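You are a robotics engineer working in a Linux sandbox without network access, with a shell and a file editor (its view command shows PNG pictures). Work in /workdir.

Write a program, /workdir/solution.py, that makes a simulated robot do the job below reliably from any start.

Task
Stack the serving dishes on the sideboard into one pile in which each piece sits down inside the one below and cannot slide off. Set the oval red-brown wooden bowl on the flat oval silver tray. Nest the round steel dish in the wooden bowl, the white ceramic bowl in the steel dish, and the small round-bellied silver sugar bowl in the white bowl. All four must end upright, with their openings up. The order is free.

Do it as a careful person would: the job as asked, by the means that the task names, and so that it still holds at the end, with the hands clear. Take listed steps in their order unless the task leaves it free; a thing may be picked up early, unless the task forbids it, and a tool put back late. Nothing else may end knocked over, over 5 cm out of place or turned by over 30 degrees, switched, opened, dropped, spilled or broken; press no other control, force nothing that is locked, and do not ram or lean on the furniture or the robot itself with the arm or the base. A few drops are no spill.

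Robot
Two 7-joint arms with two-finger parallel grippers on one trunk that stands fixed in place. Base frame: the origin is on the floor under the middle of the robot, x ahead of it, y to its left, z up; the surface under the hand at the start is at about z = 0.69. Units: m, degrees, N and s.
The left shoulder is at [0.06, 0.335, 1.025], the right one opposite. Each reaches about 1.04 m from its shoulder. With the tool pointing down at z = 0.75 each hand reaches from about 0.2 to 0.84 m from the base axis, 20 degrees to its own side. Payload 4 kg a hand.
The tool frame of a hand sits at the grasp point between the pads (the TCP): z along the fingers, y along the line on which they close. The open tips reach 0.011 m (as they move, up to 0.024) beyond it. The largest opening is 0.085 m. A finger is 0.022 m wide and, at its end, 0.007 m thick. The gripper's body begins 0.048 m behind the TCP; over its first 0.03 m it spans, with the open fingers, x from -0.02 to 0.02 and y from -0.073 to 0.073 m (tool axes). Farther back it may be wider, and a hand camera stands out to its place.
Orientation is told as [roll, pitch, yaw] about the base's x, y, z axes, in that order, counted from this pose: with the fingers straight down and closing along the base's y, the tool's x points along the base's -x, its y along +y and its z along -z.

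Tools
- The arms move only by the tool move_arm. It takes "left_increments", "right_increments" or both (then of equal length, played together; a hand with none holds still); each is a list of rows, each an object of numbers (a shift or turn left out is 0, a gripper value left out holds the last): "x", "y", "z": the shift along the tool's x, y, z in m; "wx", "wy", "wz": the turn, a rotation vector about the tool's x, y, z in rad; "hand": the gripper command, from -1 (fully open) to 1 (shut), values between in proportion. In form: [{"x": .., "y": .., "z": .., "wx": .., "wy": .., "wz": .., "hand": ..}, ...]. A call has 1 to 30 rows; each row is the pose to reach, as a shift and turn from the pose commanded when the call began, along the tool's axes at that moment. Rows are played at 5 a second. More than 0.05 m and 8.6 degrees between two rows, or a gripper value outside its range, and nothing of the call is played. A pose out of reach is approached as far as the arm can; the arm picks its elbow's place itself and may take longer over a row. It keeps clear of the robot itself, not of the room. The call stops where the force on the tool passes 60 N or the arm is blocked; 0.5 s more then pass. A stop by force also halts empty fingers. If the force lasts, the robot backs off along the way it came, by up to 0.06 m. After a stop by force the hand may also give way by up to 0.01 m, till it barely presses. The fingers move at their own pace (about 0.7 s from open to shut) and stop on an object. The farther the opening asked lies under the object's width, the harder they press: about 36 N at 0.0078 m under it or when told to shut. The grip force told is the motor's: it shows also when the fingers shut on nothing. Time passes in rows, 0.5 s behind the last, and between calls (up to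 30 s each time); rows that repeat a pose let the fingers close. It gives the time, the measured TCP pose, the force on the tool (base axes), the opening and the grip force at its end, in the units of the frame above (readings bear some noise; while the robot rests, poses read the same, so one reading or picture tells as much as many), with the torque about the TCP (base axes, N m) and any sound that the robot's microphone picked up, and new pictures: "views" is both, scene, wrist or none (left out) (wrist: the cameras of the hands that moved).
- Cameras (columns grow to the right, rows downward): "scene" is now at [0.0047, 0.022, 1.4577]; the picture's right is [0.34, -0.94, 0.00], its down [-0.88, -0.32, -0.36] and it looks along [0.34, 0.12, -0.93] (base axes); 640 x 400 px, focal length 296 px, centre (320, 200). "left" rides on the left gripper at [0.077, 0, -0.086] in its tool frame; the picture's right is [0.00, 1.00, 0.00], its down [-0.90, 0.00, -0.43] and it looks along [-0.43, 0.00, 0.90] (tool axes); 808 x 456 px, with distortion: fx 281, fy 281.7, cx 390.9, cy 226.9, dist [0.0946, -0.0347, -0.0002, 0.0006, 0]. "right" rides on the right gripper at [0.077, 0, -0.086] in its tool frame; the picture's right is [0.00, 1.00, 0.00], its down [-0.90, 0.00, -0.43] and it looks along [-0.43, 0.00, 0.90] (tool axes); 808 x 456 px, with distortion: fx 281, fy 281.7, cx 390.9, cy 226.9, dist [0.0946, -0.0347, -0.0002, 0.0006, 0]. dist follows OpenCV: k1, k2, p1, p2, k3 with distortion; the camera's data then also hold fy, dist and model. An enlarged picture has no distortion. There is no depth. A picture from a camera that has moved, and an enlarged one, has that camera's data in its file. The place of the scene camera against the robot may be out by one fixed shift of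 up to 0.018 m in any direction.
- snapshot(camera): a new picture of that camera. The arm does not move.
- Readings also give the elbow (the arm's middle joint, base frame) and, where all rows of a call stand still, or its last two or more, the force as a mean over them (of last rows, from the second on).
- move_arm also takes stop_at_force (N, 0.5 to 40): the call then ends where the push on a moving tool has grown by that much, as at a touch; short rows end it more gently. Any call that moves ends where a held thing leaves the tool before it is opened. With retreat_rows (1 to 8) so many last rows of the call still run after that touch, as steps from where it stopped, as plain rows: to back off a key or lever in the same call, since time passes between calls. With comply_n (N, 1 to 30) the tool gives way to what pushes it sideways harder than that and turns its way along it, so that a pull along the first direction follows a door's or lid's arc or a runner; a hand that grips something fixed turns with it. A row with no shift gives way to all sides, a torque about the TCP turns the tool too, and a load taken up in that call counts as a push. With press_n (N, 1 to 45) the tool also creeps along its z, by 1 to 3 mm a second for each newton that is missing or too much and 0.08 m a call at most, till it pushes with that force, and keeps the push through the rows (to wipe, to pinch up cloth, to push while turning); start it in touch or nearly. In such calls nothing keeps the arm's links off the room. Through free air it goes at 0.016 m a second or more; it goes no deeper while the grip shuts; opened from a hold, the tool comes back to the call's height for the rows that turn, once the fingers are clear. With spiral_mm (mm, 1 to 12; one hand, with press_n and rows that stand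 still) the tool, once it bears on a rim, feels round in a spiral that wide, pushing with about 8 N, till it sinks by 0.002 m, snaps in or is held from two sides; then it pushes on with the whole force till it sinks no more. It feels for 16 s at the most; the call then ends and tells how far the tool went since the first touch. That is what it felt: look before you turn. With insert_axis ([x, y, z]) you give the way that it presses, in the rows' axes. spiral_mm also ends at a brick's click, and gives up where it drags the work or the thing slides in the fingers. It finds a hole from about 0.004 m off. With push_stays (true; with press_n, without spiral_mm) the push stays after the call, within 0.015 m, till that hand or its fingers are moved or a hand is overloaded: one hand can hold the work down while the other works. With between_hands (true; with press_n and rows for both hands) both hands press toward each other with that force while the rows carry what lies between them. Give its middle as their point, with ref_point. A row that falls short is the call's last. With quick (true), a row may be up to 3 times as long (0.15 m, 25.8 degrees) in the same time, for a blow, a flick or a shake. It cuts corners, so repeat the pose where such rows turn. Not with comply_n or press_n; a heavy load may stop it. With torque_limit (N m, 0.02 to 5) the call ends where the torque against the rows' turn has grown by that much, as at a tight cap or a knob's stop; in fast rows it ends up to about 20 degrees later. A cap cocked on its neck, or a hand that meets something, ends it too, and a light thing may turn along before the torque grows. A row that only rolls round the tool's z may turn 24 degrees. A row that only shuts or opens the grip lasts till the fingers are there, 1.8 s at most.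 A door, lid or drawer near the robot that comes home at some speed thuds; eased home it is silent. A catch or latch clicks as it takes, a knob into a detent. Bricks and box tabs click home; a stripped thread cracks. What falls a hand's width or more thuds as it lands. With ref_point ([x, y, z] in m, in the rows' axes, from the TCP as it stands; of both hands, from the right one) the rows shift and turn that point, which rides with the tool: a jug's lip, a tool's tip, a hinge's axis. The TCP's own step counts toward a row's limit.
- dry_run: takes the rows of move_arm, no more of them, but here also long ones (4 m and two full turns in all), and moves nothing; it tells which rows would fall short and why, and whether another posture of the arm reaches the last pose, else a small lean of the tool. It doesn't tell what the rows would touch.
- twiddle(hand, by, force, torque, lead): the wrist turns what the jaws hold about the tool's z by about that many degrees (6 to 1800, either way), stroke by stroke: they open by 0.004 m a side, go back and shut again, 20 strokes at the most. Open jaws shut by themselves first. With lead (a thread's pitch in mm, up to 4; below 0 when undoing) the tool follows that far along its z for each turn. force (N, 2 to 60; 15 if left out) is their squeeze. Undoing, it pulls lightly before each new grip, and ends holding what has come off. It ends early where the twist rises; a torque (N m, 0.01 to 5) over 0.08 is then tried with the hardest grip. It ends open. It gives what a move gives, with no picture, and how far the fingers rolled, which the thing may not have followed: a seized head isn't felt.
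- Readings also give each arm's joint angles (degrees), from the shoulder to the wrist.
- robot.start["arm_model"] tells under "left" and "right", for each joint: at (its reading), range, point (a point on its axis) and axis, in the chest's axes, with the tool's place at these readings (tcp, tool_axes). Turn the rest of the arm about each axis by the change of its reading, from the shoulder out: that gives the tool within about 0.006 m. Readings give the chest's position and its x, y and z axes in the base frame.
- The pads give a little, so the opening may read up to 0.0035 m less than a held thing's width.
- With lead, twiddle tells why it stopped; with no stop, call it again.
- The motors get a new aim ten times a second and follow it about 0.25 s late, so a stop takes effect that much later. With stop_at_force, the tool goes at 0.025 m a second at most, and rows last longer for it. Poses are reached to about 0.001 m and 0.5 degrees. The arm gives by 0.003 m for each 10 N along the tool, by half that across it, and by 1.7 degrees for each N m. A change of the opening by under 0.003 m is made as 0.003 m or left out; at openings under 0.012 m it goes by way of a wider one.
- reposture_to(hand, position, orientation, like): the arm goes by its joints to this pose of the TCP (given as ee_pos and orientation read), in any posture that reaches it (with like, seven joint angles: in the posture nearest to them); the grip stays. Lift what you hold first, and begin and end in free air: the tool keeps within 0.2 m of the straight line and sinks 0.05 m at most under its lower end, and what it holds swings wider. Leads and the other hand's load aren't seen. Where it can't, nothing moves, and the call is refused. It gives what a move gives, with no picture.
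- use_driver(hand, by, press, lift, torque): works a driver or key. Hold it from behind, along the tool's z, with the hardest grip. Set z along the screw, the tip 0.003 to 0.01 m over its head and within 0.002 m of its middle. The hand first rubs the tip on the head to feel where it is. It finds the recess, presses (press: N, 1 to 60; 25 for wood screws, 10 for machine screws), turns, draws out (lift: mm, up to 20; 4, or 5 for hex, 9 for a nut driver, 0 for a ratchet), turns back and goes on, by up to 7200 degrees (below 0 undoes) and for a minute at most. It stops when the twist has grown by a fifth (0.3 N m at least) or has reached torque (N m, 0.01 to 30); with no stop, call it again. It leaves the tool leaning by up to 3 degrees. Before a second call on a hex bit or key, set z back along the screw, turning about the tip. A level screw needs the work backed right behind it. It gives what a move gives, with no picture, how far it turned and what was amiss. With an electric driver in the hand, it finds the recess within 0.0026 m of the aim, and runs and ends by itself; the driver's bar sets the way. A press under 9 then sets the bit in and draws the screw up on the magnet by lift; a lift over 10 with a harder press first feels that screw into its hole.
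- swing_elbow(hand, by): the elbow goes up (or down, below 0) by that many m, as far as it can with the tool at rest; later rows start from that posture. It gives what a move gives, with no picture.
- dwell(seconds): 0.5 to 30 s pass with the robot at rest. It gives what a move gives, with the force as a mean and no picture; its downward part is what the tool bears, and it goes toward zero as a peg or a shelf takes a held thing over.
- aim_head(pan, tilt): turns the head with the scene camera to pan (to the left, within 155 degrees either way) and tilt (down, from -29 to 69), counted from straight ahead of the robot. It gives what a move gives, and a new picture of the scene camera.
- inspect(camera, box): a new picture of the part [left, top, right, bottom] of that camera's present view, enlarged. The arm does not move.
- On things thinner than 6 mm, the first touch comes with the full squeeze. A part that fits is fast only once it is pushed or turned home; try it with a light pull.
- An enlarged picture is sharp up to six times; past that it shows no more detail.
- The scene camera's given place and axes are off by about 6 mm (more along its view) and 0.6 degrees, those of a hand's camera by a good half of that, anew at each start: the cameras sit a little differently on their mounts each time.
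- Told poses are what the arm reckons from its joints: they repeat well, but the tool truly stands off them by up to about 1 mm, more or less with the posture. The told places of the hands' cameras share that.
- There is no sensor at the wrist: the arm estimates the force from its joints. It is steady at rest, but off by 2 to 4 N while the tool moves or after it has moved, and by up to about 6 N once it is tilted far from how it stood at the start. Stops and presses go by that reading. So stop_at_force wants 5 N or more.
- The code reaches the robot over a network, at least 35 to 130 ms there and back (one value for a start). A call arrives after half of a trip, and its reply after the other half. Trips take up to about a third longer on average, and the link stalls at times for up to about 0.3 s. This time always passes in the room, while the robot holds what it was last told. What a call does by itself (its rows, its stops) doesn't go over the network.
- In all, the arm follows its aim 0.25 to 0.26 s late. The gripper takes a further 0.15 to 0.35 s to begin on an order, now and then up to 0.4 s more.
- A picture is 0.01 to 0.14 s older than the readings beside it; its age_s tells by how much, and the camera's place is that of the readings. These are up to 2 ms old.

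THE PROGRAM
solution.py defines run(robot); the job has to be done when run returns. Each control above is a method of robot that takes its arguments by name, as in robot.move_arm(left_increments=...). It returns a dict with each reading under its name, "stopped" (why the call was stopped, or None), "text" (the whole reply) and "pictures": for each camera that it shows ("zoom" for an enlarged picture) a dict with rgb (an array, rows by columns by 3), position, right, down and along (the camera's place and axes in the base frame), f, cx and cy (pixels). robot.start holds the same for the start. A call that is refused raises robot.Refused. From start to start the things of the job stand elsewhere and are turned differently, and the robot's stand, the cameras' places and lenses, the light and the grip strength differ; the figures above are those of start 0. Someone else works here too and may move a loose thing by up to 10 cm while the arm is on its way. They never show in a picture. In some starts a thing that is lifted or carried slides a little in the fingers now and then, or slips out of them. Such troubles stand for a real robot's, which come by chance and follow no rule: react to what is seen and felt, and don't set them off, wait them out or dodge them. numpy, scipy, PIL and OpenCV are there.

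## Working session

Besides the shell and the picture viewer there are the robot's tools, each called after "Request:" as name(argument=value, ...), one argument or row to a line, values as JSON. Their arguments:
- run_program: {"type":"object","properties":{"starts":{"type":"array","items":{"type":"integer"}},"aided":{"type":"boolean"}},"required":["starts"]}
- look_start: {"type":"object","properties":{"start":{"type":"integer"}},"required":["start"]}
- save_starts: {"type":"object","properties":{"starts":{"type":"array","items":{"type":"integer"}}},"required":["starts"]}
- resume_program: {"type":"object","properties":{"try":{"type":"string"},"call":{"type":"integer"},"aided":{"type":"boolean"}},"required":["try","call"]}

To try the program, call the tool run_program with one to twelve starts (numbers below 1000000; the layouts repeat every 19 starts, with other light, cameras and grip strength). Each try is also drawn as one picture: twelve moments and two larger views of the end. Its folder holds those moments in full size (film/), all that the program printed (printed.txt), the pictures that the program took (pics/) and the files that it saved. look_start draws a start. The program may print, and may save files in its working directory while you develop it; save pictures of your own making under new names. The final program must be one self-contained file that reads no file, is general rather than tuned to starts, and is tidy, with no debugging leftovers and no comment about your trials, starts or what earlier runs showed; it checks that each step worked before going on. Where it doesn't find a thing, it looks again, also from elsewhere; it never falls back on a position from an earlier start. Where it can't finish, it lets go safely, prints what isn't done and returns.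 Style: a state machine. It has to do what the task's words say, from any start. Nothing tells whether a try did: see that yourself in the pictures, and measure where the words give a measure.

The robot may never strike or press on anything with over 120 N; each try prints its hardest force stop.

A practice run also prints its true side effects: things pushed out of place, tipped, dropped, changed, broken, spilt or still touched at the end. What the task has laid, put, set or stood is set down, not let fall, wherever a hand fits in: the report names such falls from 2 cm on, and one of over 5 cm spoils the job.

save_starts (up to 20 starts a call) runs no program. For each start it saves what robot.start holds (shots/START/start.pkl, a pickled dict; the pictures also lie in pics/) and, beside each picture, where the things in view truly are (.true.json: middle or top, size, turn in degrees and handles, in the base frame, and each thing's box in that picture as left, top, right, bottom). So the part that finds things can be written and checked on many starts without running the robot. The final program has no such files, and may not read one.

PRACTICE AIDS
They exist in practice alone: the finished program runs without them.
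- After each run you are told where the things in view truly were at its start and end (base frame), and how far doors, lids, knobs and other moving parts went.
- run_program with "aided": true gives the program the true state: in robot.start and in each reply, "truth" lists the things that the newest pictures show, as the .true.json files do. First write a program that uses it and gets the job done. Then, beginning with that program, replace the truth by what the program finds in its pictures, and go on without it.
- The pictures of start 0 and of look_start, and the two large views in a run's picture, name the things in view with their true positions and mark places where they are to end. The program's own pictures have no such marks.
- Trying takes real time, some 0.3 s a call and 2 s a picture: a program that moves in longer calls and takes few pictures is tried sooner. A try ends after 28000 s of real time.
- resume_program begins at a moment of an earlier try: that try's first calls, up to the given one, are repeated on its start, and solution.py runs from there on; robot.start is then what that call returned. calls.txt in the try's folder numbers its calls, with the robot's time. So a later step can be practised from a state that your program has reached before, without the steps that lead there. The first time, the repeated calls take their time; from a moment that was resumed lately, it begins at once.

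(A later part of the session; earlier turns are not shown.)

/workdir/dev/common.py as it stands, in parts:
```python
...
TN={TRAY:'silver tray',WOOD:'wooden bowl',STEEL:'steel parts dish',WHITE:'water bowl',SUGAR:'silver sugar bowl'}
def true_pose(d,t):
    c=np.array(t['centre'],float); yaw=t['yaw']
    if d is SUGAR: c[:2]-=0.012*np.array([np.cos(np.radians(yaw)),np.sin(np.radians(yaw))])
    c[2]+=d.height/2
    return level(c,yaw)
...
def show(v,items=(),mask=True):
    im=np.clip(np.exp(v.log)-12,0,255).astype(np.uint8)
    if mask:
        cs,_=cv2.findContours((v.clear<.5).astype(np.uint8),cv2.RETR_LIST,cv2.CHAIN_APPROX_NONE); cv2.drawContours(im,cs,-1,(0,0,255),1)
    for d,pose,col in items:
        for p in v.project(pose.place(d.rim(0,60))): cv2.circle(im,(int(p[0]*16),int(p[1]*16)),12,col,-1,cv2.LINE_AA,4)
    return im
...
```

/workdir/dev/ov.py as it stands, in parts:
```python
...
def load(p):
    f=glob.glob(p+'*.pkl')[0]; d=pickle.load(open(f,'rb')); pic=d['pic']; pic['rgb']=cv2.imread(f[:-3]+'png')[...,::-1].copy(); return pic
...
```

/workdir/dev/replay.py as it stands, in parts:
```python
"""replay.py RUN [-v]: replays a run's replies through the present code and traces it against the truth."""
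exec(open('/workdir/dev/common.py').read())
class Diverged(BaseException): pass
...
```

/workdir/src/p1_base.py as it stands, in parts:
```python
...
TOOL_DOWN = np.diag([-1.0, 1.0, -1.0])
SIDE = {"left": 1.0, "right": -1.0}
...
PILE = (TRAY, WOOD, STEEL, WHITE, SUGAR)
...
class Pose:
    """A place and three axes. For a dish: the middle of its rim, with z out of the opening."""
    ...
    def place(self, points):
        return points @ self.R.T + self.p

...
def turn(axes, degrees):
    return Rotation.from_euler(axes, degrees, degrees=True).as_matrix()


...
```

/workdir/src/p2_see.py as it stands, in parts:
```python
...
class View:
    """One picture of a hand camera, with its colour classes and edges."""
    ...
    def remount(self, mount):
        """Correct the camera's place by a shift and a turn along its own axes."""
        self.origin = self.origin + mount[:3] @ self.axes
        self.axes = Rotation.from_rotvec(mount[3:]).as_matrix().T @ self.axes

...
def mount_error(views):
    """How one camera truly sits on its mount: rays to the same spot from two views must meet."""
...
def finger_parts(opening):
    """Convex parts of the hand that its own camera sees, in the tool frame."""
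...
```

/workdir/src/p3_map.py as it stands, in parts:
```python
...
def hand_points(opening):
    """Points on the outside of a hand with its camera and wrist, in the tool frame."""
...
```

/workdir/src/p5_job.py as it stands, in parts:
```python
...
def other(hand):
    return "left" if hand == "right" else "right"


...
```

Request:
run_program(
  starts=[19,37,30,26],
  aided=true,
)

```text
start 19: the program ran to its end; ended at 661 s after 278 calls; force stops 0; side effects: none; picture: runs/009_start19/film.png
truly, at the start (base frame, m): wooden bowl middle [0.444, 0.001, 0.719], turned -98.0 degrees; silver tray middle [0.431, 0.326, 0.695], turned -92.0 degrees; steel parts dish middle [0.375, -0.277, 0.711], turned -81.0 degrees; wooden bowl top [0.444, 0.001, 0.698], turned -98.0 degrees; water bowl middle [0.622, -0.306, 0.719], turned 88.0 degrees; parts dish top [0.375, -0.277, 0.704], turned -81.0 degrees; silver sugar bowl middle [0.415, 0.549, 0.729], turned -150.0 degrees; water bowl top [0.622, -0.306, 0.695], turned 88.0 degrees; sealed napkin carton middle [0.588, 0.235, 0.764], turned -87.0 degrees; napkin stand middle [0.588, 0.24, 0.767], turned -87.0 degrees; pepper shaker middle [0.602, -0.181, 0.734], turned -90.0 degrees; top left small parts cabinet drawer middle [0.609, -0.525, 0.938], slid to 0.0 (shut 0.0, open 0.125); salt shaker middle [0.614, -0.131, 0.734], turned -90.0 degrees; second left small parts cabinet drawer middle [0.609, -0.525, 0.865], slid to 0.0 (shut 0.0, open 0.125); candle lantern middle [0.65, 0.003, 0.792], turned -86.0 degrees; pillar candle middle [0.65, 0.003, 0.751], turned -90.0 degrees
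truly, at the end (base frame, m): wooden bowl middle [0.428, 0.328, 0.722], turned -95.0 degrees; silver tray middle [0.431, 0.326, 0.695], turned -92.0 degrees; steel parts dish middle [0.427, 0.324, 0.738], turned -83.0 degrees; water bowl middle [0.426, 0.327, 0.764], turned 81.0 degrees; parts dish top [0.427, 0.323, 0.732], turned -83.0 degrees; silver sugar bowl middle [0.43, 0.327, 0.778], turned -133.0 degrees; water bowl top [0.424, 0.324, 0.74], turned 81.0 degrees; top left small parts cabinet drawer middle [0.609, -0.525, 0.938], slid to 0.0 (shut 0.0, open 0.125); moth sticker middle [0.365, 0.145, 0.691], its own corners [[0.36, 0.191, 0.69], [0.32, 0.133, 0.69], [0.369, 0.099, 0.69], [0.409, 0.156, 0.69]], 100% lying open; sealed napkin carton middle [0.588, 0.235, 0.764], turned -87.0 degrees; second left small parts cabinet drawer middle [0.609, -0.525, 0.865], slid to 0.0 (shut 0.0, open 0.125); loudspeaker middle [0.599, 0.514, 0.825], turned -93.0 degrees
truly, parts that move: top left small parts cabinet drawer slides from 0 (shut) to 125 (open) mm: 0 at the start, 0 to 0 on the way, 0 at the end; second left small parts cabinet drawer slides from 0 (shut) to 125 (open) mm: 0 at the start, 0 to 0 on the way, 0 at the end; top second small parts cabinet drawer slides from 0 (shut) to 125 (open) mm: 0 at the start, 0 to 0 on the way, 0 at the end; third left small parts cabinet drawer slides from 0 (shut) to 125 (open) mm: 0 at the start, 0 to 0 on the way, 0 at the end; speaker volume knob turns from 0 (shut) to 270 (open) degrees: 0 at the start, 0 to 0 on the way, 0 at the end; second second small parts cabinet drawer slides from 0 (shut) to 125 (open) mm: 0 at the start, 0 to 0 on the way, 0 at the end; top third small parts cabinet drawer slides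 from 0 (shut) to 125 (open) mm: 0 at the start, 0 to 0 on the way, 0 at the end; second third small parts cabinet drawer slides from 0 (shut) to 125 (open) mm: 0 at the start, 0 to 0 on the way, 0 at the end
The sugar bowl slipped out.
Not found: sugar bowl
Not found: sugar bowl
Not found: sugar bowl
Not found: sugar bowl
Not found: sugar bowl

start 37: the program ran to its end; ended at 1142 s after 604 calls; force stops 0; side effects: none; picture: runs/009_start37/film.png
truly, at the start (base frame, m): wooden bowl middle [0.394, -0.099, 0.719], turned -98.0 degrees; silver tray middle [0.348, 0.284, 0.695], turned -94.0 degrees; steel parts dish middle [0.37, -0.37, 0.711], turned -90.0 degrees; wooden bowl top [0.394, -0.099, 0.698], turned -98.0 degrees; water bowl middle [0.407, -0.555, 0.719], turned 162.0 degrees; parts dish top [0.37, -0.37, 0.704], turned -90.0 degrees; silver sugar bowl middle [0.327, 0.579, 0.729], turned 29.0 degrees; water bowl top [0.407, -0.555, 0.695], turned 162.0 degrees; top left small parts cabinet drawer middle [0.559, -0.625, 0.938], slid to 0.0 (shut 0.0, open 0.125); second left small parts cabinet drawer middle [0.559, -0.625, 0.865], slid to 0.0 (shut 0.0, open 0.125); moth sticker middle [0.315, 0.045, 0.691], its own corners [[0.31, 0.091, 0.69], [0.27, 0.033, 0.69], [0.319, -0.001, 0.69], [0.359, 0.056, 0.69]], 100% lying open; sealed napkin carton middle [0.538, 0.135, 0.764], turned -87.0 degrees; top second small parts cabinet drawer middle [0.559, -0.722, 0.938], slid to 0.0 (shut 0.0, open 0.125); third left small parts cabinet drawer middle [0.559, -0.625, 0.792], slid to 0.0 (shut 0.0, open 0.125); napkin stand middle [0.538, 0.14, 0.767], turned -87.0 degrees; candle lantern middle [0.6, -0.097, 0.792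], turned -86.0 degrees
truly, at the end (base frame, m): wooden bowl middle [0.345, 0.283, 0.722], turned 86.0 degrees; silver tray middle [0.348, 0.284, 0.695], turned -94.0 degrees; steel parts dish middle [0.345, 0.284, 0.738], turned -137.0 degrees; wooden bowl top [0.345, 0.283, 0.701], turned 86.0 degrees; water bowl middle [0.345, 0.283, 0.761], turned 169.0 degrees; parts dish top [0.345, 0.284, 0.731], turned -137.0 degrees; water bowl top [0.345, 0.283, 0.737], turned 169.0 degrees; loudspeaker middle [0.549, 0.414, 0.825], turned -93.0 degrees; speaker volume knob middle [0.455, 0.449, 0.736], turned to 0.0 degrees (shut 0.0, open 270.0); sealed napkin carton middle [0.538, 0.135, 0.764], turned -87.0 degrees; pepper shaker middle [0.552, -0.281, 0.734], turned -90.0 degrees; top left small parts cabinet drawer middle [0.559, -0.625, 0.938], slid to 0.0 (shut 0.0, open 0.125); salt shaker middle [0.564, -0.231, 0.734], turned -90.0 degrees
truly, parts that move: top left small parts cabinet drawer slides from 0 (shut) to 125 (open) mm: 0 at the start, 0 to 0 on the way, 0 at the end; second left small parts cabinet drawer slides from 0 (shut) to 125 (open) mm: 0 at the start, 0 to 0 on the way, 0 at the end; top second small parts cabinet drawer slides from 0 (shut) to 125 (open) mm: 0 at the start, 0 to 0 on the way, 0 at the end; third left small parts cabinet drawer slides from 0 (shut) to 125 (open) mm: 0 at the start, 0 to 0 on the way, 0 at the end; second second small parts cabinet drawer slides from 0 (shut) to 125 (open) mm: 0 at the start, 0 to 0 on the way, 0 at the end; bottom left small parts cabinet drawer slides from 0 (shut) to 125 (open) mm: 0 at the start, 0 to 0 on the way, 0 at the end; speaker volume knob turns from 0 (shut) to 270 (open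) degrees: 0 at the start, 0 to 0 on the way, 0 at the end; top third small parts cabinet drawer slides from 0 (shut) to 125 (open) mm: 0 at the start, 0 to 0 on the way, 0 at the end
The fingers met something at the steel dish.
The fingers met something at the steel dish.
The wooden bowl can't be carried on.
The wooden bowl can't be carried on.
The wooden bowl can't be carried on.
The white bowl can't be carried on.
The sugar bowl slipped out.
Not found: sugar bowl
Not done: the sugar bowl doesn't sit in the white bowl.

start 30: the program ran to its end; ended at 474 s after 215 calls; force stops 0; side effects: none; picture: runs/009_start30/film.png
truly, at the start (base frame, m): wooden bowl middle [0.371, -0.197, 0.719], turned 0.0 degrees; silver tray middle [0.326, 0.238, 0.695], turned -89.0 degrees; steel parts dish middle [0.317, -0.465, 0.711], turned -89.0 degrees; wooden bowl top [0.371, -0.197, 0.698], turned 0.0 degrees; water bowl middle [0.596, -0.544, 0.719], turned 50.0 degrees; parts dish top [0.317, -0.465, 0.704], turned -89.0 degrees; silver sugar bowl middle [0.32, 0.446, 0.729], turned 174.0 degrees; water bowl top [0.596, -0.544, 0.695], turned 50.0 degrees; top left small parts cabinet drawer middle [0.559, -0.675, 0.938], slid to 0.0 (shut 0.0, open 0.125); second left small parts cabinet drawer middle [0.559, -0.675, 0.865], slid to 0.0 (shut 0.0, open 0.125); sealed napkin carton middle [0.538, 0.085, 0.764], turned -87.0 degrees; top second small parts cabinet drawer middle [0.559, -0.772, 0.938], slid to 0.0 (shut 0.0, open 0.125); moth sticker middle [0.315, -0.005, 0.691], its own corners [[0.31, 0.041, 0.69], [0.27, -0.017, 0.69], [0.319, -0.051, 0.69], [0.359, 0.006, 0.69]], 100% lying open; napkin stand middle [0.538, 0.09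, 0.767], turned -87.0 degrees; third left small parts cabinet drawer middle [0.559, -0.675, 0.792], slid to 0.0 (shut 0.0, open 0.125); second second small parts cabinet drawer middle [0.559, -0.772, 0.865], slid to 0.0 (shut 0.0, open 0.125)
truly, at the end (base frame, m): wooden bowl middle [0.325, 0.239, 0.722], turned -91.0 degrees; silver tray middle [0.326, 0.238, 0.695], turned -89.0 degrees; steel parts dish middle [0.325, 0.242, 0.737], turned -87.0 degrees; wooden bowl top [0.325, 0.239, 0.701], turned -91.0 degrees; water bowl middle [0.325, 0.242, 0.759], turned 41.0 degrees; parts dish top [0.325, 0.242, 0.73], turned -87.0 degrees; silver sugar bowl middle [0.322, 0.232, 0.773], turned 180.0 degrees; water bowl top [0.326, 0.242, 0.735], turned 41.0 degrees; loudspeaker middle [0.549, 0.364, 0.825], turned -93.0 degrees; speaker volume knob middle [0.455, 0.399, 0.736], turned to 0.0 degrees (shut 0.0, open 270.0); pepper shaker middle [0.552, -0.331, 0.734], turned -90.0 degrees; salt shaker middle [0.564, -0.281, 0.734], turned -90.0 degrees
truly, parts that move: top left small parts cabinet drawer slides from 0 (shut) to 125 (open) mm: 0 at the start, 0 to 0 on the way, 0 at the end; second left small parts cabinet drawer slides from 0 (shut) to 125 (open) mm: 0 at the start, 0 to 0 on the way, 0 at the end; top second small parts cabinet drawer slides from 0 (shut) to 125 (open) mm: 0 at the start, 0 to 0 on the way, 0 at the end; third left small parts cabinet drawer slides from 0 (shut) to 125 (open) mm: 0 at the start, 0 to 0 on the way, 0 at the end; second second small parts cabinet drawer slides from 0 (shut) to 125 (open) mm: 0 at the start, 0 to 0 on the way, 0 at the end; top third small parts cabinet drawer slides from 0 (shut) to 125 (open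) mm: 0 at the start, 0 to 0 on the way, 0 at the end; third second small parts cabinet drawer slides from 0 (shut) to 125 (open) mm: 0 at the start, 0 to 0 on the way, 0 at the end; speaker volume knob turns from 0 (shut) to 270 (open) degrees: 0 at the start, 0 to 0 on the way, 0 at the end
The wooden bowl isn't where it was.
Not found: sugar bowl
Not found: sugar bowl
The pile is complete.

start 26: the program ran to its end; ended at 332 s after 175 calls; force stops 0; side effects: none; picture: runs/009_start26/film.png
truly, at the start (base frame, m): wooden bowl middle [0.314, -0.202, 0.719], turned 66.0 degrees; silver tray middle [0.331, 0.176, 0.695], turned -92.0 degrees; steel parts dish middle [0.32, -0.543, 0.711], turned 34.0 degrees; wooden bowl top [0.314, -0.202, 0.698], turned 66.0 degrees; water bowl middle [0.561, -0.543, 0.719], turned 78.0 degrees; parts dish top [0.32, -0.543, 0.704], turned 34.0 degrees; silver sugar bowl middle [0.349, 0.534, 0.729], turned -77.0 degrees; water bowl top [0.561, -0.543, 0.695], turned 78.0 degrees; top left small parts cabinet drawer middle [0.509, -0.675, 0.938], slid to 0.0 (shut 0.0, open 0.125); second left small parts cabinet drawer middle [0.509, -0.675, 0.865], slid to 0.0 (shut 0.0, open 0.125); top second small parts cabinet drawer middle [0.509, -0.772, 0.938], slid to 0.0 (shut 0.0, open 0.125); third left small parts cabinet drawer middle [0.509, -0.675, 0.792], slid to 0.0 (shut 0.0, open 0.125); second second small parts cabinet drawer middle [0.509, -0.772, 0.865], slid to 0.0 (shut 0.0, open 0.125); candle lantern middle [0.55, -0.147, 0.792], turned -86.0 degrees; pillar candle middle [0.55, -0.147, 0.751], turned -90.0 degrees; sealed napkin carton middle [0.488, 0.085, 0.764], turned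 -87.0 degrees
truly, at the end (base frame, m): wooden bowl middle [0.329, 0.178, 0.722], turned -93.0 degrees; silver tray middle [0.331, 0.176, 0.695], turned -92.0 degrees; steel parts dish middle [0.338, -0.249, 0.711], turned 42.0 degrees; wooden bowl top [0.329, 0.178, 0.701], turned -93.0 degrees; water bowl middle [0.561, -0.543, 0.719], turned 78.0 degrees; parts dish top [0.338, -0.249, 0.704], turned 42.0 degrees; silver sugar bowl middle [0.349, 0.534, 0.729], turned -77.0 degrees; water bowl top [0.561, -0.543, 0.695], turned 78.0 degrees; loudspeaker middle [0.499, 0.364, 0.825], turned -93.0 degrees; speaker volume knob middle [0.405, 0.399, 0.736], turned to 0.0 degrees (shut 0.0, open 270.0); pepper shaker middle [0.502, -0.331, 0.734], turned -90.0 degrees; salt shaker middle [0.514, -0.281, 0.734], turned -90.0 degrees; sealed napkin carton middle [0.488, 0.085, 0.764], turned -87.0 degrees; candle lantern middle [0.55, -0.147, 0.792], turned -86.0 degrees; pillar candle middle [0.55, -0.147, 0.751], turned -90.0 degrees
truly, parts that move: top left small parts cabinet drawer slides from 0 (shut) to 125 (open) mm: 0 at the start, 0 to 0 on the way, 0 at the end; second left small parts cabinet drawer slides from 0 (shut) to 125 (open) mm: 0 at the start, 0 to 0 on the way, 0 at the end; top second small parts cabinet drawer slides from 0 (shut) to 125 (open) mm: 0 at the start, 0 to 0 on the way, 0 at the end; third left small parts cabinet drawer slides from 0 (shut) to 125 (open) mm: 0 at the start, 0 to 0 on the way, 0 at the end; second second small parts cabinet drawer slides from 0 (shut) to 125 (open) mm: 0 at the start, 0 to 0 on the way, 0 at the end; top third small parts cabinet drawer slides from 0 (shut) to 125 (open) mm: 0 at the start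, 0 to 0 on the way, 0 at the end; third second small parts cabinet drawer slides from 0 (shut) to 125 (open) mm: 0 at the start, 0 to 0 on the way, 0 at the end; speaker volume knob turns from 0 (shut) to 270 (open) degrees: 0 at the start, 0 to 0 on the way, 0 at the end
The steel dish isn't where it was.
The steel dish can't be carried on.
The white bowl isn't where it was.
The white bowl isn't where it was.
The white bowl isn't where it was.
The white bowl isn't where it was.
The white bowl isn't where it was.
The white bowl isn't where it was.
Not done: the steel dish doesn't sit in the wooden bowl.
Not done: the sugar bowl doesn't sit in the white bowl.
```

```bash
cd /workdir && (python3 dev/replay.py 009_start19 > /tmp/19.txt 2>&1; python3 dev/replay.py 009_start30 > /tmp/30.txt 2>&1; python3 dev/replay.py 009_start26 > /tmp/26.txt 2>&1) & cd /workdir; python3 dev/replay.py 009_start37 > /tmp/37.txt 2>&1; wait; cut -c1-300 /tmp/19.txt | sed -n 1,36p; cut -c1-300 /tmp/26.txt
```

```text
== 009_start19
 24  39s SWEEP   sugar q1.29/5.0 e[-1 -1 -1] t0/0 | white q1.40/5.1 e[2 -0 0] t0/0 | steel q1.50/6.0 e[1 -1 0] t0/0 | steel q1.49/6.0 e[1 -1 0] t0/0 | woode q1.37/6.6 e[2 -1 0] t0/0 y-0 | tray q1.52/6.1 e[0 1 1] t0/0 y-0
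 26  65s CHOOSE  right wooden bowl->silver tray yaw -98->-92
 31  75s REACH   woode q1.61/0.7 e[3 -2 0] t0/0 y0 | woode q1.51/0.6 e[2 -3 0] t0/0 y-1
 33  79s GRIP    w 0.0048 F [-0.1, 0.6, -1.8]
 36  82s CARRY   HELD q1.46/1.1 e[5 1 -4] t1/3 y2 (1.37 1.44 1.43 1.46) | tray q1.61/1.0 e[-0 2 1] t0/0 y1
 39  87s CARRY   HELD q1.34/1.1 e[7 -4 -6] t1/2 y2 (1.33 1.33 1.33 1.34) | tray q1.42/1.0 e[0 2 1] t0/0 y1
 41  87s CARRY   HELD q1.44/1.1 e[5 -1 -4] t0/3 y2 (1.35 1.38 1.44 1.43) | tray q1.31/0.7 e[1 2 1] t0/0 y-1
 43  95s LOWER   w 0.0048 F [-1.0, 0.9, 0.0]
 52 111s SURVEY  sugar q1.35/2.0 e[-1 -1 -1] t0/0 | white q1.36/1.2 e[6 -0 -8] t10/0 | steel q1.48/2.4 e[1 1 0] t0/0 | woode q1.31/3.0 e[0 1 -3] t0/0 y-1 | tray q0.88/1.3 e[1 -0 1] t0/0 y-1
 54 117s CHOOSE  right steel dish->wooden bowl yaw -180->-186
 59 127s REACH   steel q1.30/0.9 e[1 0 0] t0/0 | steel q1.37/0.8 e[0 -0 0] t0/0
 61 130s GRIP    w 0.0028 F [0.3, 0.5, -2.1]
 64 136s CARRY   HELD q1.39/1.4 e[-0 2 -1] t7/7 (1.38 1.38 1.39 1.39) | woode q1.42/1.0 e[2 0 -3] t0/0 y-3
 67 139s CARRY   HELD q1.58/1.5 e[1 0 1] t0/1 (1.58 1.58 1.58 1.58) | woode q1.30/1.3 e[3 1 -3] t0/0 y-3
 70 143s CARRY   HELD q1.57/1.5 e[1 1 0] t0/1 (1.57 1.57 1.57 1.57) | woode q1.32/1.5 e[2 -0 -3] t0/0 y-3
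 72 143s CARRY   HELD q1.43/1.5 e[2 2 -4] t3/1 (1.40 1.41 1.43 1.43) | woode q1.26/0.9 e[2 -2 -3] t0/0 y-1
 73 149s LOWER   w 0.0028 F [2.0, 0.8, 0.8]
 82 164s SURVEY  sugar q1.23/3.0 e[-1 -1 -1] t0/0 | white q1.54/1.0 e[10 -4 -15] t14/0 | steel q1.46/3.1 e[1 1 -1] t0/3 | woode q1.03/2.6 e[2 -1 -3] t0/0 y-0 | tray q0.77/1.6 e[1 -0 1] t0/0 y1 | silve FALSE q0.92/1.9 @0.62,0.22 | tray q0.77/1.6 e[0 -0 1] t0/0 y1
 84 172s CHOOSE  right white bowl->steel dish yaw -46->-51
 89 185s REACH   white q1.10/0.9 e[8 0 -12] t10/0 | white q1.04/0.8 e[4 5 -10] t9/0
 91 188s GRIP    w 0.0032 F [1.2, 0.3, -4.1]
 94 194s CARRY   HELD q1.02/1.2 e[6 6 -47] t4/1 (0.92 0.94 0.92 1.02) | steel q1.43/1.0 e[1 2 -1] t0/3
 97 199s CARRY   HELD q0.78/1.7 e[16 14 -37] t10/5 (0.71 0.72 0.77 0.78) | steel q1.42/1.0 e[1 2 -1] t0/3
100 204s CARRY   HELD q0.91/1.7 e[25 17 -22] t20/5 (0.70 0.77 0.78 0.91) | steel q1.29/1.2 e[1 1 -1] t0/3
102 204s CARRY   HELD q1.05/1.5 e[10 8 -25] t3/15 (0.70 0.81 1.00 1.05) | steel q1.31/0.8 e[-1 5 -1] t0/3
103 210s LOWER   w 0.0032 F [0.3, 0.3, -0.8]
112 225s SURVEY  sugar q1.39/2.0 e[-1 -1 -1] t0/0 | white q1.37/2.9 e[1 -0 -4] t0/6 | woode q0.94/1.9 e[3 -3 -3] t0/0 y-0 | woode q0.92/2.0 e[2 -4 0] t0/0 y1 | tray q0.81/1.5 e[0 -1 1] t0/0 y0 | silve FALSE q1.12/0.9 @0.60,0.85 | silve FALSE q1.07/0.6 @0.63,-0.59
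114 232s CHOOSE  left sugar bowl->white bowl yaw 49->50
120 246s REACH   sugar q1.32/1.0 e[-1 -1 -1] t0/0 | sugar q1.20/0.9 e[-1 -0 -1] t0/0
      !! call 122 stopped in row 4 (left hand): the held thing left the tool; the commanded pose is now the measured one
122 250s GRIP    w 0.0632 F [0.6, -1.5, -0.4]
125 254s CARRY   HELD q1.27/0.9 e[-1 2 2] t15/2 (0.65 0.85 1.19 1.27) | white q1.00/0.9 e[3 -3 -4] t0/6 | white q0.95/0.9 e[1 8 -4] t0/6 | white q0.73/0.9 e[-0 -21 -4] t0/6
The sugar bowl slipped out.
133 266s SURVEY  sugar q1.19/2.2 e[1 4 -2] t21/0 | white q1.31/2.5 e[2 2 -4] t0/6 | woode q0.94/1.8 e[1 -2 -3] t0/0 y1 | tray q0.87/1.6 e[0 -1 1] t0/0 y1 | silve FALSE q1.06/1.4 @0.59,-0.60 | silve FALSE q1.13/1.1 @0.63,-0.59 | silve FALSE q0.93/0.9 @0.65,-0.55 | tray q0.92/1.5 e[10 -13 1] t0/0 y-8
135 273s CHOOSE  left sugar bowl->white bowl yaw 80->90
== 009_start26
 24  53s SWEEP   sugar q1.26/4.4 e[1 2 -1] t0/0 | white q1.42/4.3 e[-1 1 0] t0/0 | white FALSE q0.99/4.2 @0.55,-0.52 | steel q1.68/4.1 e[1 0 0] t0/0 | steel q1.42/4.1 e[1 8 14] t3/0 | woode q1.38/5.8 e[1 0 0] t0/0 y0 | tray q1.46/6.5 e[0 -0 1] t0/0 y-0
 26  80s CHOOSE  right wooden bowl->silver tray yaw -114->88
 31  92s REACH   woode q1.56/0.8 e[1 -2 0] t0/0 y0 | woode q1.49/0.6 e[0 -3 0] t0/0 y-1
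 33  95s GRIP    w 0.0048 F [1.2, 0.9, -1.9]
 36 102s CARRY   HELD q1.49/1.2 e[1 -1 -2] t3/4 y4 (1.39 1.45 1.45 1.49) | tray q1.62/1.0 e[0 1 1] t0/0 y0
 39 109s CARRY   HELD q1.41/0.7 e[-1 -2 -3] t0/1 y2 (1.36 1.36 1.41 1.38) | tray q1.60/1.4 e[2 2 1] t0/0 y-0
 41 109s CARRY   HELD q1.55/1.2 e[2 2 -6] t1/1 y1 (1.48 1.55 1.55 1.53) | tray q1.43/0.6 e[1 4 1] t0/0 y-0
 42 112s LOWER   w 0.0048 F [0.0, -0.7, -2.5]
 52 133s SURVEY  sugar q1.33/2.0 e[1 2 -1] t0/0 | white q1.20/1.0 e[-4 5 0] t0/0 | steel q1.69/1.0 e[2 0 0] t0/0 | woode q1.37/3.8 e[2 0 -3] t0/0 y-2 | tray q0.84/1.4 e[0 -1 1] t0/0 y0 | silve FALSE q0.87/1.3 @0.56,0.81
      dry: right hand would fall short: row 21 (row 21: joint 4 at its end (1 is at the shoulder); short by 0.059 m and 1.0 degrees; another posture of the arm r
      dry: right hand would fall short: row 18, 19, 20, 21, 22, 23 (row 18: joint 4 at its end (1 is at the shoulder); short by 0.027 m and 1.0 degrees; another 
 56 139s CHOOSE  right steel dish->wooden bowl yaw -180->-185
      ** moved steel parts dish [0.32, -0.543, 0.711] -> [0.371, -0.513, 0.711] yaw 34.0 34.0 tilt 0 call 58
The steel dish isn't where it was.
 64 154s SURVEY  sugar q1.33/1.0 e[1 2 -1] t0/0 | white q1.33/0.9 e[-4 5 0] t0/0 | steel q1.65/1.0 e[1 0 0] t0/0 | woode q1.41/1.9 e[0 -2 -3] t0/0 y-2 | tray q0.76/0.8 e[8 -4 1] t0/0 y-5 | silve FALSE q0.86/0.7 @0.55,-0.71 | silve FALSE q0.93/0.8 @0.69,0.03 | silve FALSE q0.88/0.7 @0.69,0.08 | tray 
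      dry: right hand would fall short: row 17, 18, 19, 20, 21, 22, 23 (row 17: joint 4 at its end (1 is at the shoulder); short by 0.01 m and 1.0 degrees; anoth
      dry: right hand would fall short: row 18, 19, 20, 21, 22 (row 18: joint 4 at its end (1 is at the shoulder); short by 0.056 m and 4.0 degrees; another post
      dry: right hand would fall short: row 16, 17, 18, 19, 20, 21, 22, 23, 24, 25 (row 16: joint 4 at its end (1 is at the shoulder); short by 0.007 m and 1.0 d
      dry: right hand would fall short: row 16, 17, 18, 19, 20, 21, 22, 23, 24, 25, 26, 27, 28, 29 (row 16: joint 4 at its end (1 is at the shoulder); short by 0
 70 159s CHOOSE  right steel dish->wooden bowl yaw -30->-5
 76 173s REACH   steel q1.52/0.9 e[2 -2 0] t0/0 | steel q1.42/0.8 e[3 -3 0] t0/0
 78 176s GRIP    w 0.0052 F [-1.1, -0.9, -2.5]
 81 182s CARRY   HELD q1.65/1.1 e[3 -3 -2] t7/8 (1.64 1.65 1.65 1.65) | woode q1.46/1.0 e[2 -2 -3] t0/0 y-1
 84 184s CARRY   HELD q1.59/1.4 e[2 -4 1] t1/0 (1.52 1.58 1.59 1.59) | woode q1.46/1.0 e[2 2 0] t0/0 y1
 87 186s CARRY   HELD q1.58/1.4 e[2 -3 0] t0/1 (1.57 1.58 1.58 1.58) | woode q1.47/1.0 e[2 -1 0] t0/0 y-2
The steel dish can't be carried on.
 90 188s CARRY   HELD q1.61/1.4 e[2 -3 1] t1/1 (1.61 1.61 1.61 1.61) | woode q1.45/1.0 e[2 2 0] t0/0 y0
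 92 188s CARRY   HELD q1.59/1.4 e[3 -4 0] t0/1 (1.58 1.58 1.59 1.59)
 94 191s LOWER   w 0.0052 F [-0.2, 0.4, -2.2]
 96 191s CARRY   HELD q1.57/1.4 e[2 -4 1] t1/1 (1.57 1.57 1.57 1.57)
 98 194s LOWER   w 0.0052 F [-0.4, -1.8, -3.4]
100 194s CARRY   HELD q1.58/1.4 e[2 -4 1] t0/1 (1.58 1.58 1.58 1.58)
102 196s LOWER   w 0.0052 F [0.3, -1.1, -3.2]
104 196s CARRY   HELD q1.60/1.4 e[3 -4 1] t1/1 (1.60 1.59 1.59 1.59)
105 198s LOWER   w 0.0052 F [0.3, -1.1, -3.1]
115 214s SURVEY  sugar q1.34/2.0 e[2 2 -1] t0/0 | white q1.04/1.3 e[-5 5 0] t0/0 | white q1.02/1.3 e[-4 5 0] t0/0 | white FALSE q1.23/0.8 @0.55,-0.51 | woode q1.40/3.2 e[1 -2 -3] t0/0 y-1 | tray q0.75/1.4 e[0 -1 1] t0/0 y-0 | tray q0.63/1.7 e[14 -15 1] t0/0 y-5
117 221s CHOOSE  right white bowl->None yaw -75->-45
The white bowl isn't where it was.
125 237s SURVEY  sugar q1.37/1.0 e[3 2 -1] t0/0 | white FALSE q1.24/0.8 @0.54,-0.51 | woode q1.43/1.9 e[1 -1 -3] t0/0 y-1 | tray q0.64/0.9 e[12 -7 1] t0/0 y-7 | silve FALSE q0.90/0.8 @0.69,0.09 | silve FALSE q0.93/0.7 @0.69,0.03 | tray q0.63/1.0 e[12 -10 1] t0/0 y-8
127 240s CHOOSE  right white bowl->None yaw -75->-45
The white bowl isn't where it was.
135 256s SURVEY  sugar q1.39/1.0 e[2 2 -1] t0/0 | white FALSE q1.22/0.8 @0.55,-0.51 | woode q1.42/1.9 e[0 -3 -3] t0/0 y-1 | tray q0.65/0.9 e[13 -6 1] t0/0 y-8 | silve FALSE q0.93/0.8 @0.69,0.10
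137 260s CHOOSE  right white bowl->None yaw -75->-45
The white bowl isn't where it was.
145 275s SURVEY  sugar q1.36/1.0 e[2 2 -1] t0/0 | white FALSE q1.33/0.8 @0.55,-0.51 | woode q1.41/1.9 e[1 -1 -3] t0/0 y-1 | tray q0.66/1.0 e[13 -11 1] t0/0 y-8 | silve FALSE q0.89/0.8 @0.69,0.09 | silve FALSE q0.89/0.7 @0.69,-0.01 | silve FALSE q0.98/0.7 @0.69,0.03 | tray q0.67/1.0 e[12 -11 1] t0/0 
147 279s CHOOSE  right white bowl->None yaw -75->-45
The white bowl isn't where it was.
155 294s SURVEY  sugar q1.39/1.0 e[3 2 -1] t0/0 | white FALSE q1.29/0.8 @0.55,-0.51 | woode q1.42/1.9 e[0 -3 -3] t0/0 y-1 | tray q0.57/1.1 e[15 -14 1] t0/0 y-8 | silve FALSE q0.96/0.8 @0.69,0.09 | silve FALSE q0.94/0.8 @0.69,0.03
157 298s CHOOSE  right white bowl->None yaw -75->-45
The white bowl isn't where it was.
165 314s SURVEY  sugar q1.36/1.0 e[2 2 -1] t0/0 | white FALSE q1.31/0.8 @0.55,-0.51 | woode q1.42/1.9 e[0 -2 -3] t0/0 y-1 | tray q0.65/0.9 e[11 -11 1] t0/0 y-9 | silve FALSE q0.91/0.8 @0.69,0.10 | silve FALSE q0.96/0.7 @0.69,0.03 | silve FALSE q0.86/0.8 @0.56,0.82
167 317s CHOOSE  right white bowl->None yaw -75->-45
The white bowl isn't where it was.
175 332s SURVEY  sugar q1.38/1.0 e[2 2 -1] t0/0 | white FALSE q1.23/0.8 @0.55,-0.51 | woode q1.41/1.9 e[0 -4 -3] t0/0 y-1 | tray q0.64/1.0 e[13 -11 1] t0/0 y-8 | silve FALSE q0.90/0.8 @0.69,0.10 | silve FALSE q0.89/0.8 @0.69,0.03 | silve FALSE q0.87/0.7 @0.69,-0.01 | tray q0.64/1.0 e[12 -11 1] t0/0 
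Not done: the steel dish doesn't sit in the wooden bowl.
Not done: the sugar bowl doesn't sit in the white bowl.
```

```bash
cd /workdir && cat > dev/mkdata.py <<'E'
"""mkdata.py RUN..: all hand pictures of aided runs with truth and the mount correction -> data/RUN.pkl"""
exec(open('/workdir/dev/common.py').read())
import os; os.makedirs('/workdir/data',exist_ok=True)
for run in sys.argv[1:]:
    log=pickle.load(open(f'/workdir/runs/{run}/log.pkl','rb')); rd={}; out=[]; truth={}
    for i,(name,kw,rep) in enumerate(log):
        rd.update(rep); fresh={t['name']:t for t in rep.get('truth') or [] if 'centre' in t}; truth={**truth,**fresh}
        if name=='snapshot' and kw['camera'] in SIDE:
            h=kw['camera']; tools={k:(np.array(rd[k+'_ee_pos']),turn('xyz',rd[k+'_orientation'])@TOOL_DOWN,rd[k+'_grip_width']) for k in SIDE}
            out.append(dict(i=i,hand=h,pic=rep['pictures'][h],tools=tools,truth=truth,fresh=set(fresh)))
    M={}
    for h in SIDE: M[h]=mount_error([dview(s) for s in out if s['hand']==h][:5]) if False else mount_error([dview(s) for s in [s for s in out if s['hand']==h][:5]])
    for s in out: s['mount']=M[s['hand']]
    pickle.dump(out,open(f'/workdir/data/{run}.pkl','wb')); print(run,len(out),{h:np.round(M[h]*1000,1).tolist() for h in M})
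E
cat >> dev/common.py <<'E'
def dview(s):
    p=dict(s['pic']); p['rgb']=cv2.imdecode(np.frombuffer(p['rgb'],np.uint8),1); h=s['hand']
    own,far=[s['tools'][k] for k in (h,other(h))]
    v=View(p,[Pose(*own[:2]).place(x) for x in finger_parts(own[2])]+[Pose(*far[:2]).place(hand_points(far[2]))])
    v.remount(s.get('mount',np.zeros(6))); v.rgb=p['rgb']; return v
def data(run): return {s['i']:s for s in pickle.load(open(f'/workdir/data/{run}.pkl','rb'))}
def save(ims,name='a',cols=2):
    from PIL import Image
    ims=list(ims); ims+=[ims[0]*0]*(-len(ims)%cols)
    Image.fromarray(np.vstack([np.hstack(ims[i:i+cols]) for i in range(0,len(ims),cols)])).save(f'/workdir/dev/{name}.png')
E
python3 dev/mkdata.py 008_start19 008_start37 009_start19 009_start37 009_start30 009_start26 007_start19
cat > dev/t11.py <<'E'
exec(open('/workdir/dev/common.py').read())
ims=[]
for a in sys.argv[1:]:
    run,idx=a.split(':'); D=data(run)
    for i in map(int,idx.split(',')):
        i=max(k for k in D if k<=i); s=D[i]; v=dview(s)
        im=show(v,[(d,true_pose(d,s['truth'][TN[d]]),(0,255,0)) for d in PILE if TN[d] in s['fresh']])
        cv2.putText(im,f'{run} {i} {s["hand"]}',(5,15),0,0.5,(255,255,0),1); ims.append(im)
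save(ims)
E
python3 dev/t11.py 009_start19:82,87,89,93 009_start26:115,125
```

```text
008_start19 120 {'left': [-1.0, 2.5, -1.5, -7.3, -0.0, 0.7], 'right': [2.4, 0.5, 1.8, 3.3, -3.5, 0.4]}
008_start37 72 {'left': [1.2, -0.4, -2.2, 2.2, 2.3, -0.7], 'right': [2.2, 2.8, -0.1, -3.9, 5.6, 1.6]}
009_start19 124 {'left': [-1.3, 2.1, -0.9, -7.9, -0.2, 2.9], 'right': [2.2, 0.9, 0.9, 3.6, -3.9, 1.1]}
009_start37 256 {'left': [1.8, -0.2, -0.9, 3.1, 1.1, 1.3], 'right': [1.1, 3.8, -0.1, -2.0, 7.0, 2.4]}
009_start30 95 {'left': [0.8, 2.7, -0.4, -4.3, 1.3, -1.9], 'right': [-1.0, 1.1, -1.6, 4.5, 0.7, 1.0]}
009_start26 65 {'left': [0.3, 1.2, 1.0, -0.8, -4.2, -3.7], 'right': [0.2, -0.3, 1.0, 3.4, 0.7, 5.8]}
007_start19 126 {'left': [-0.8, 2.2, -1.3, -7.5, -0.4, 1.6], 'right': [2.4, 0.8, 1.5, 4.0, -3.7, 1.1]}
```

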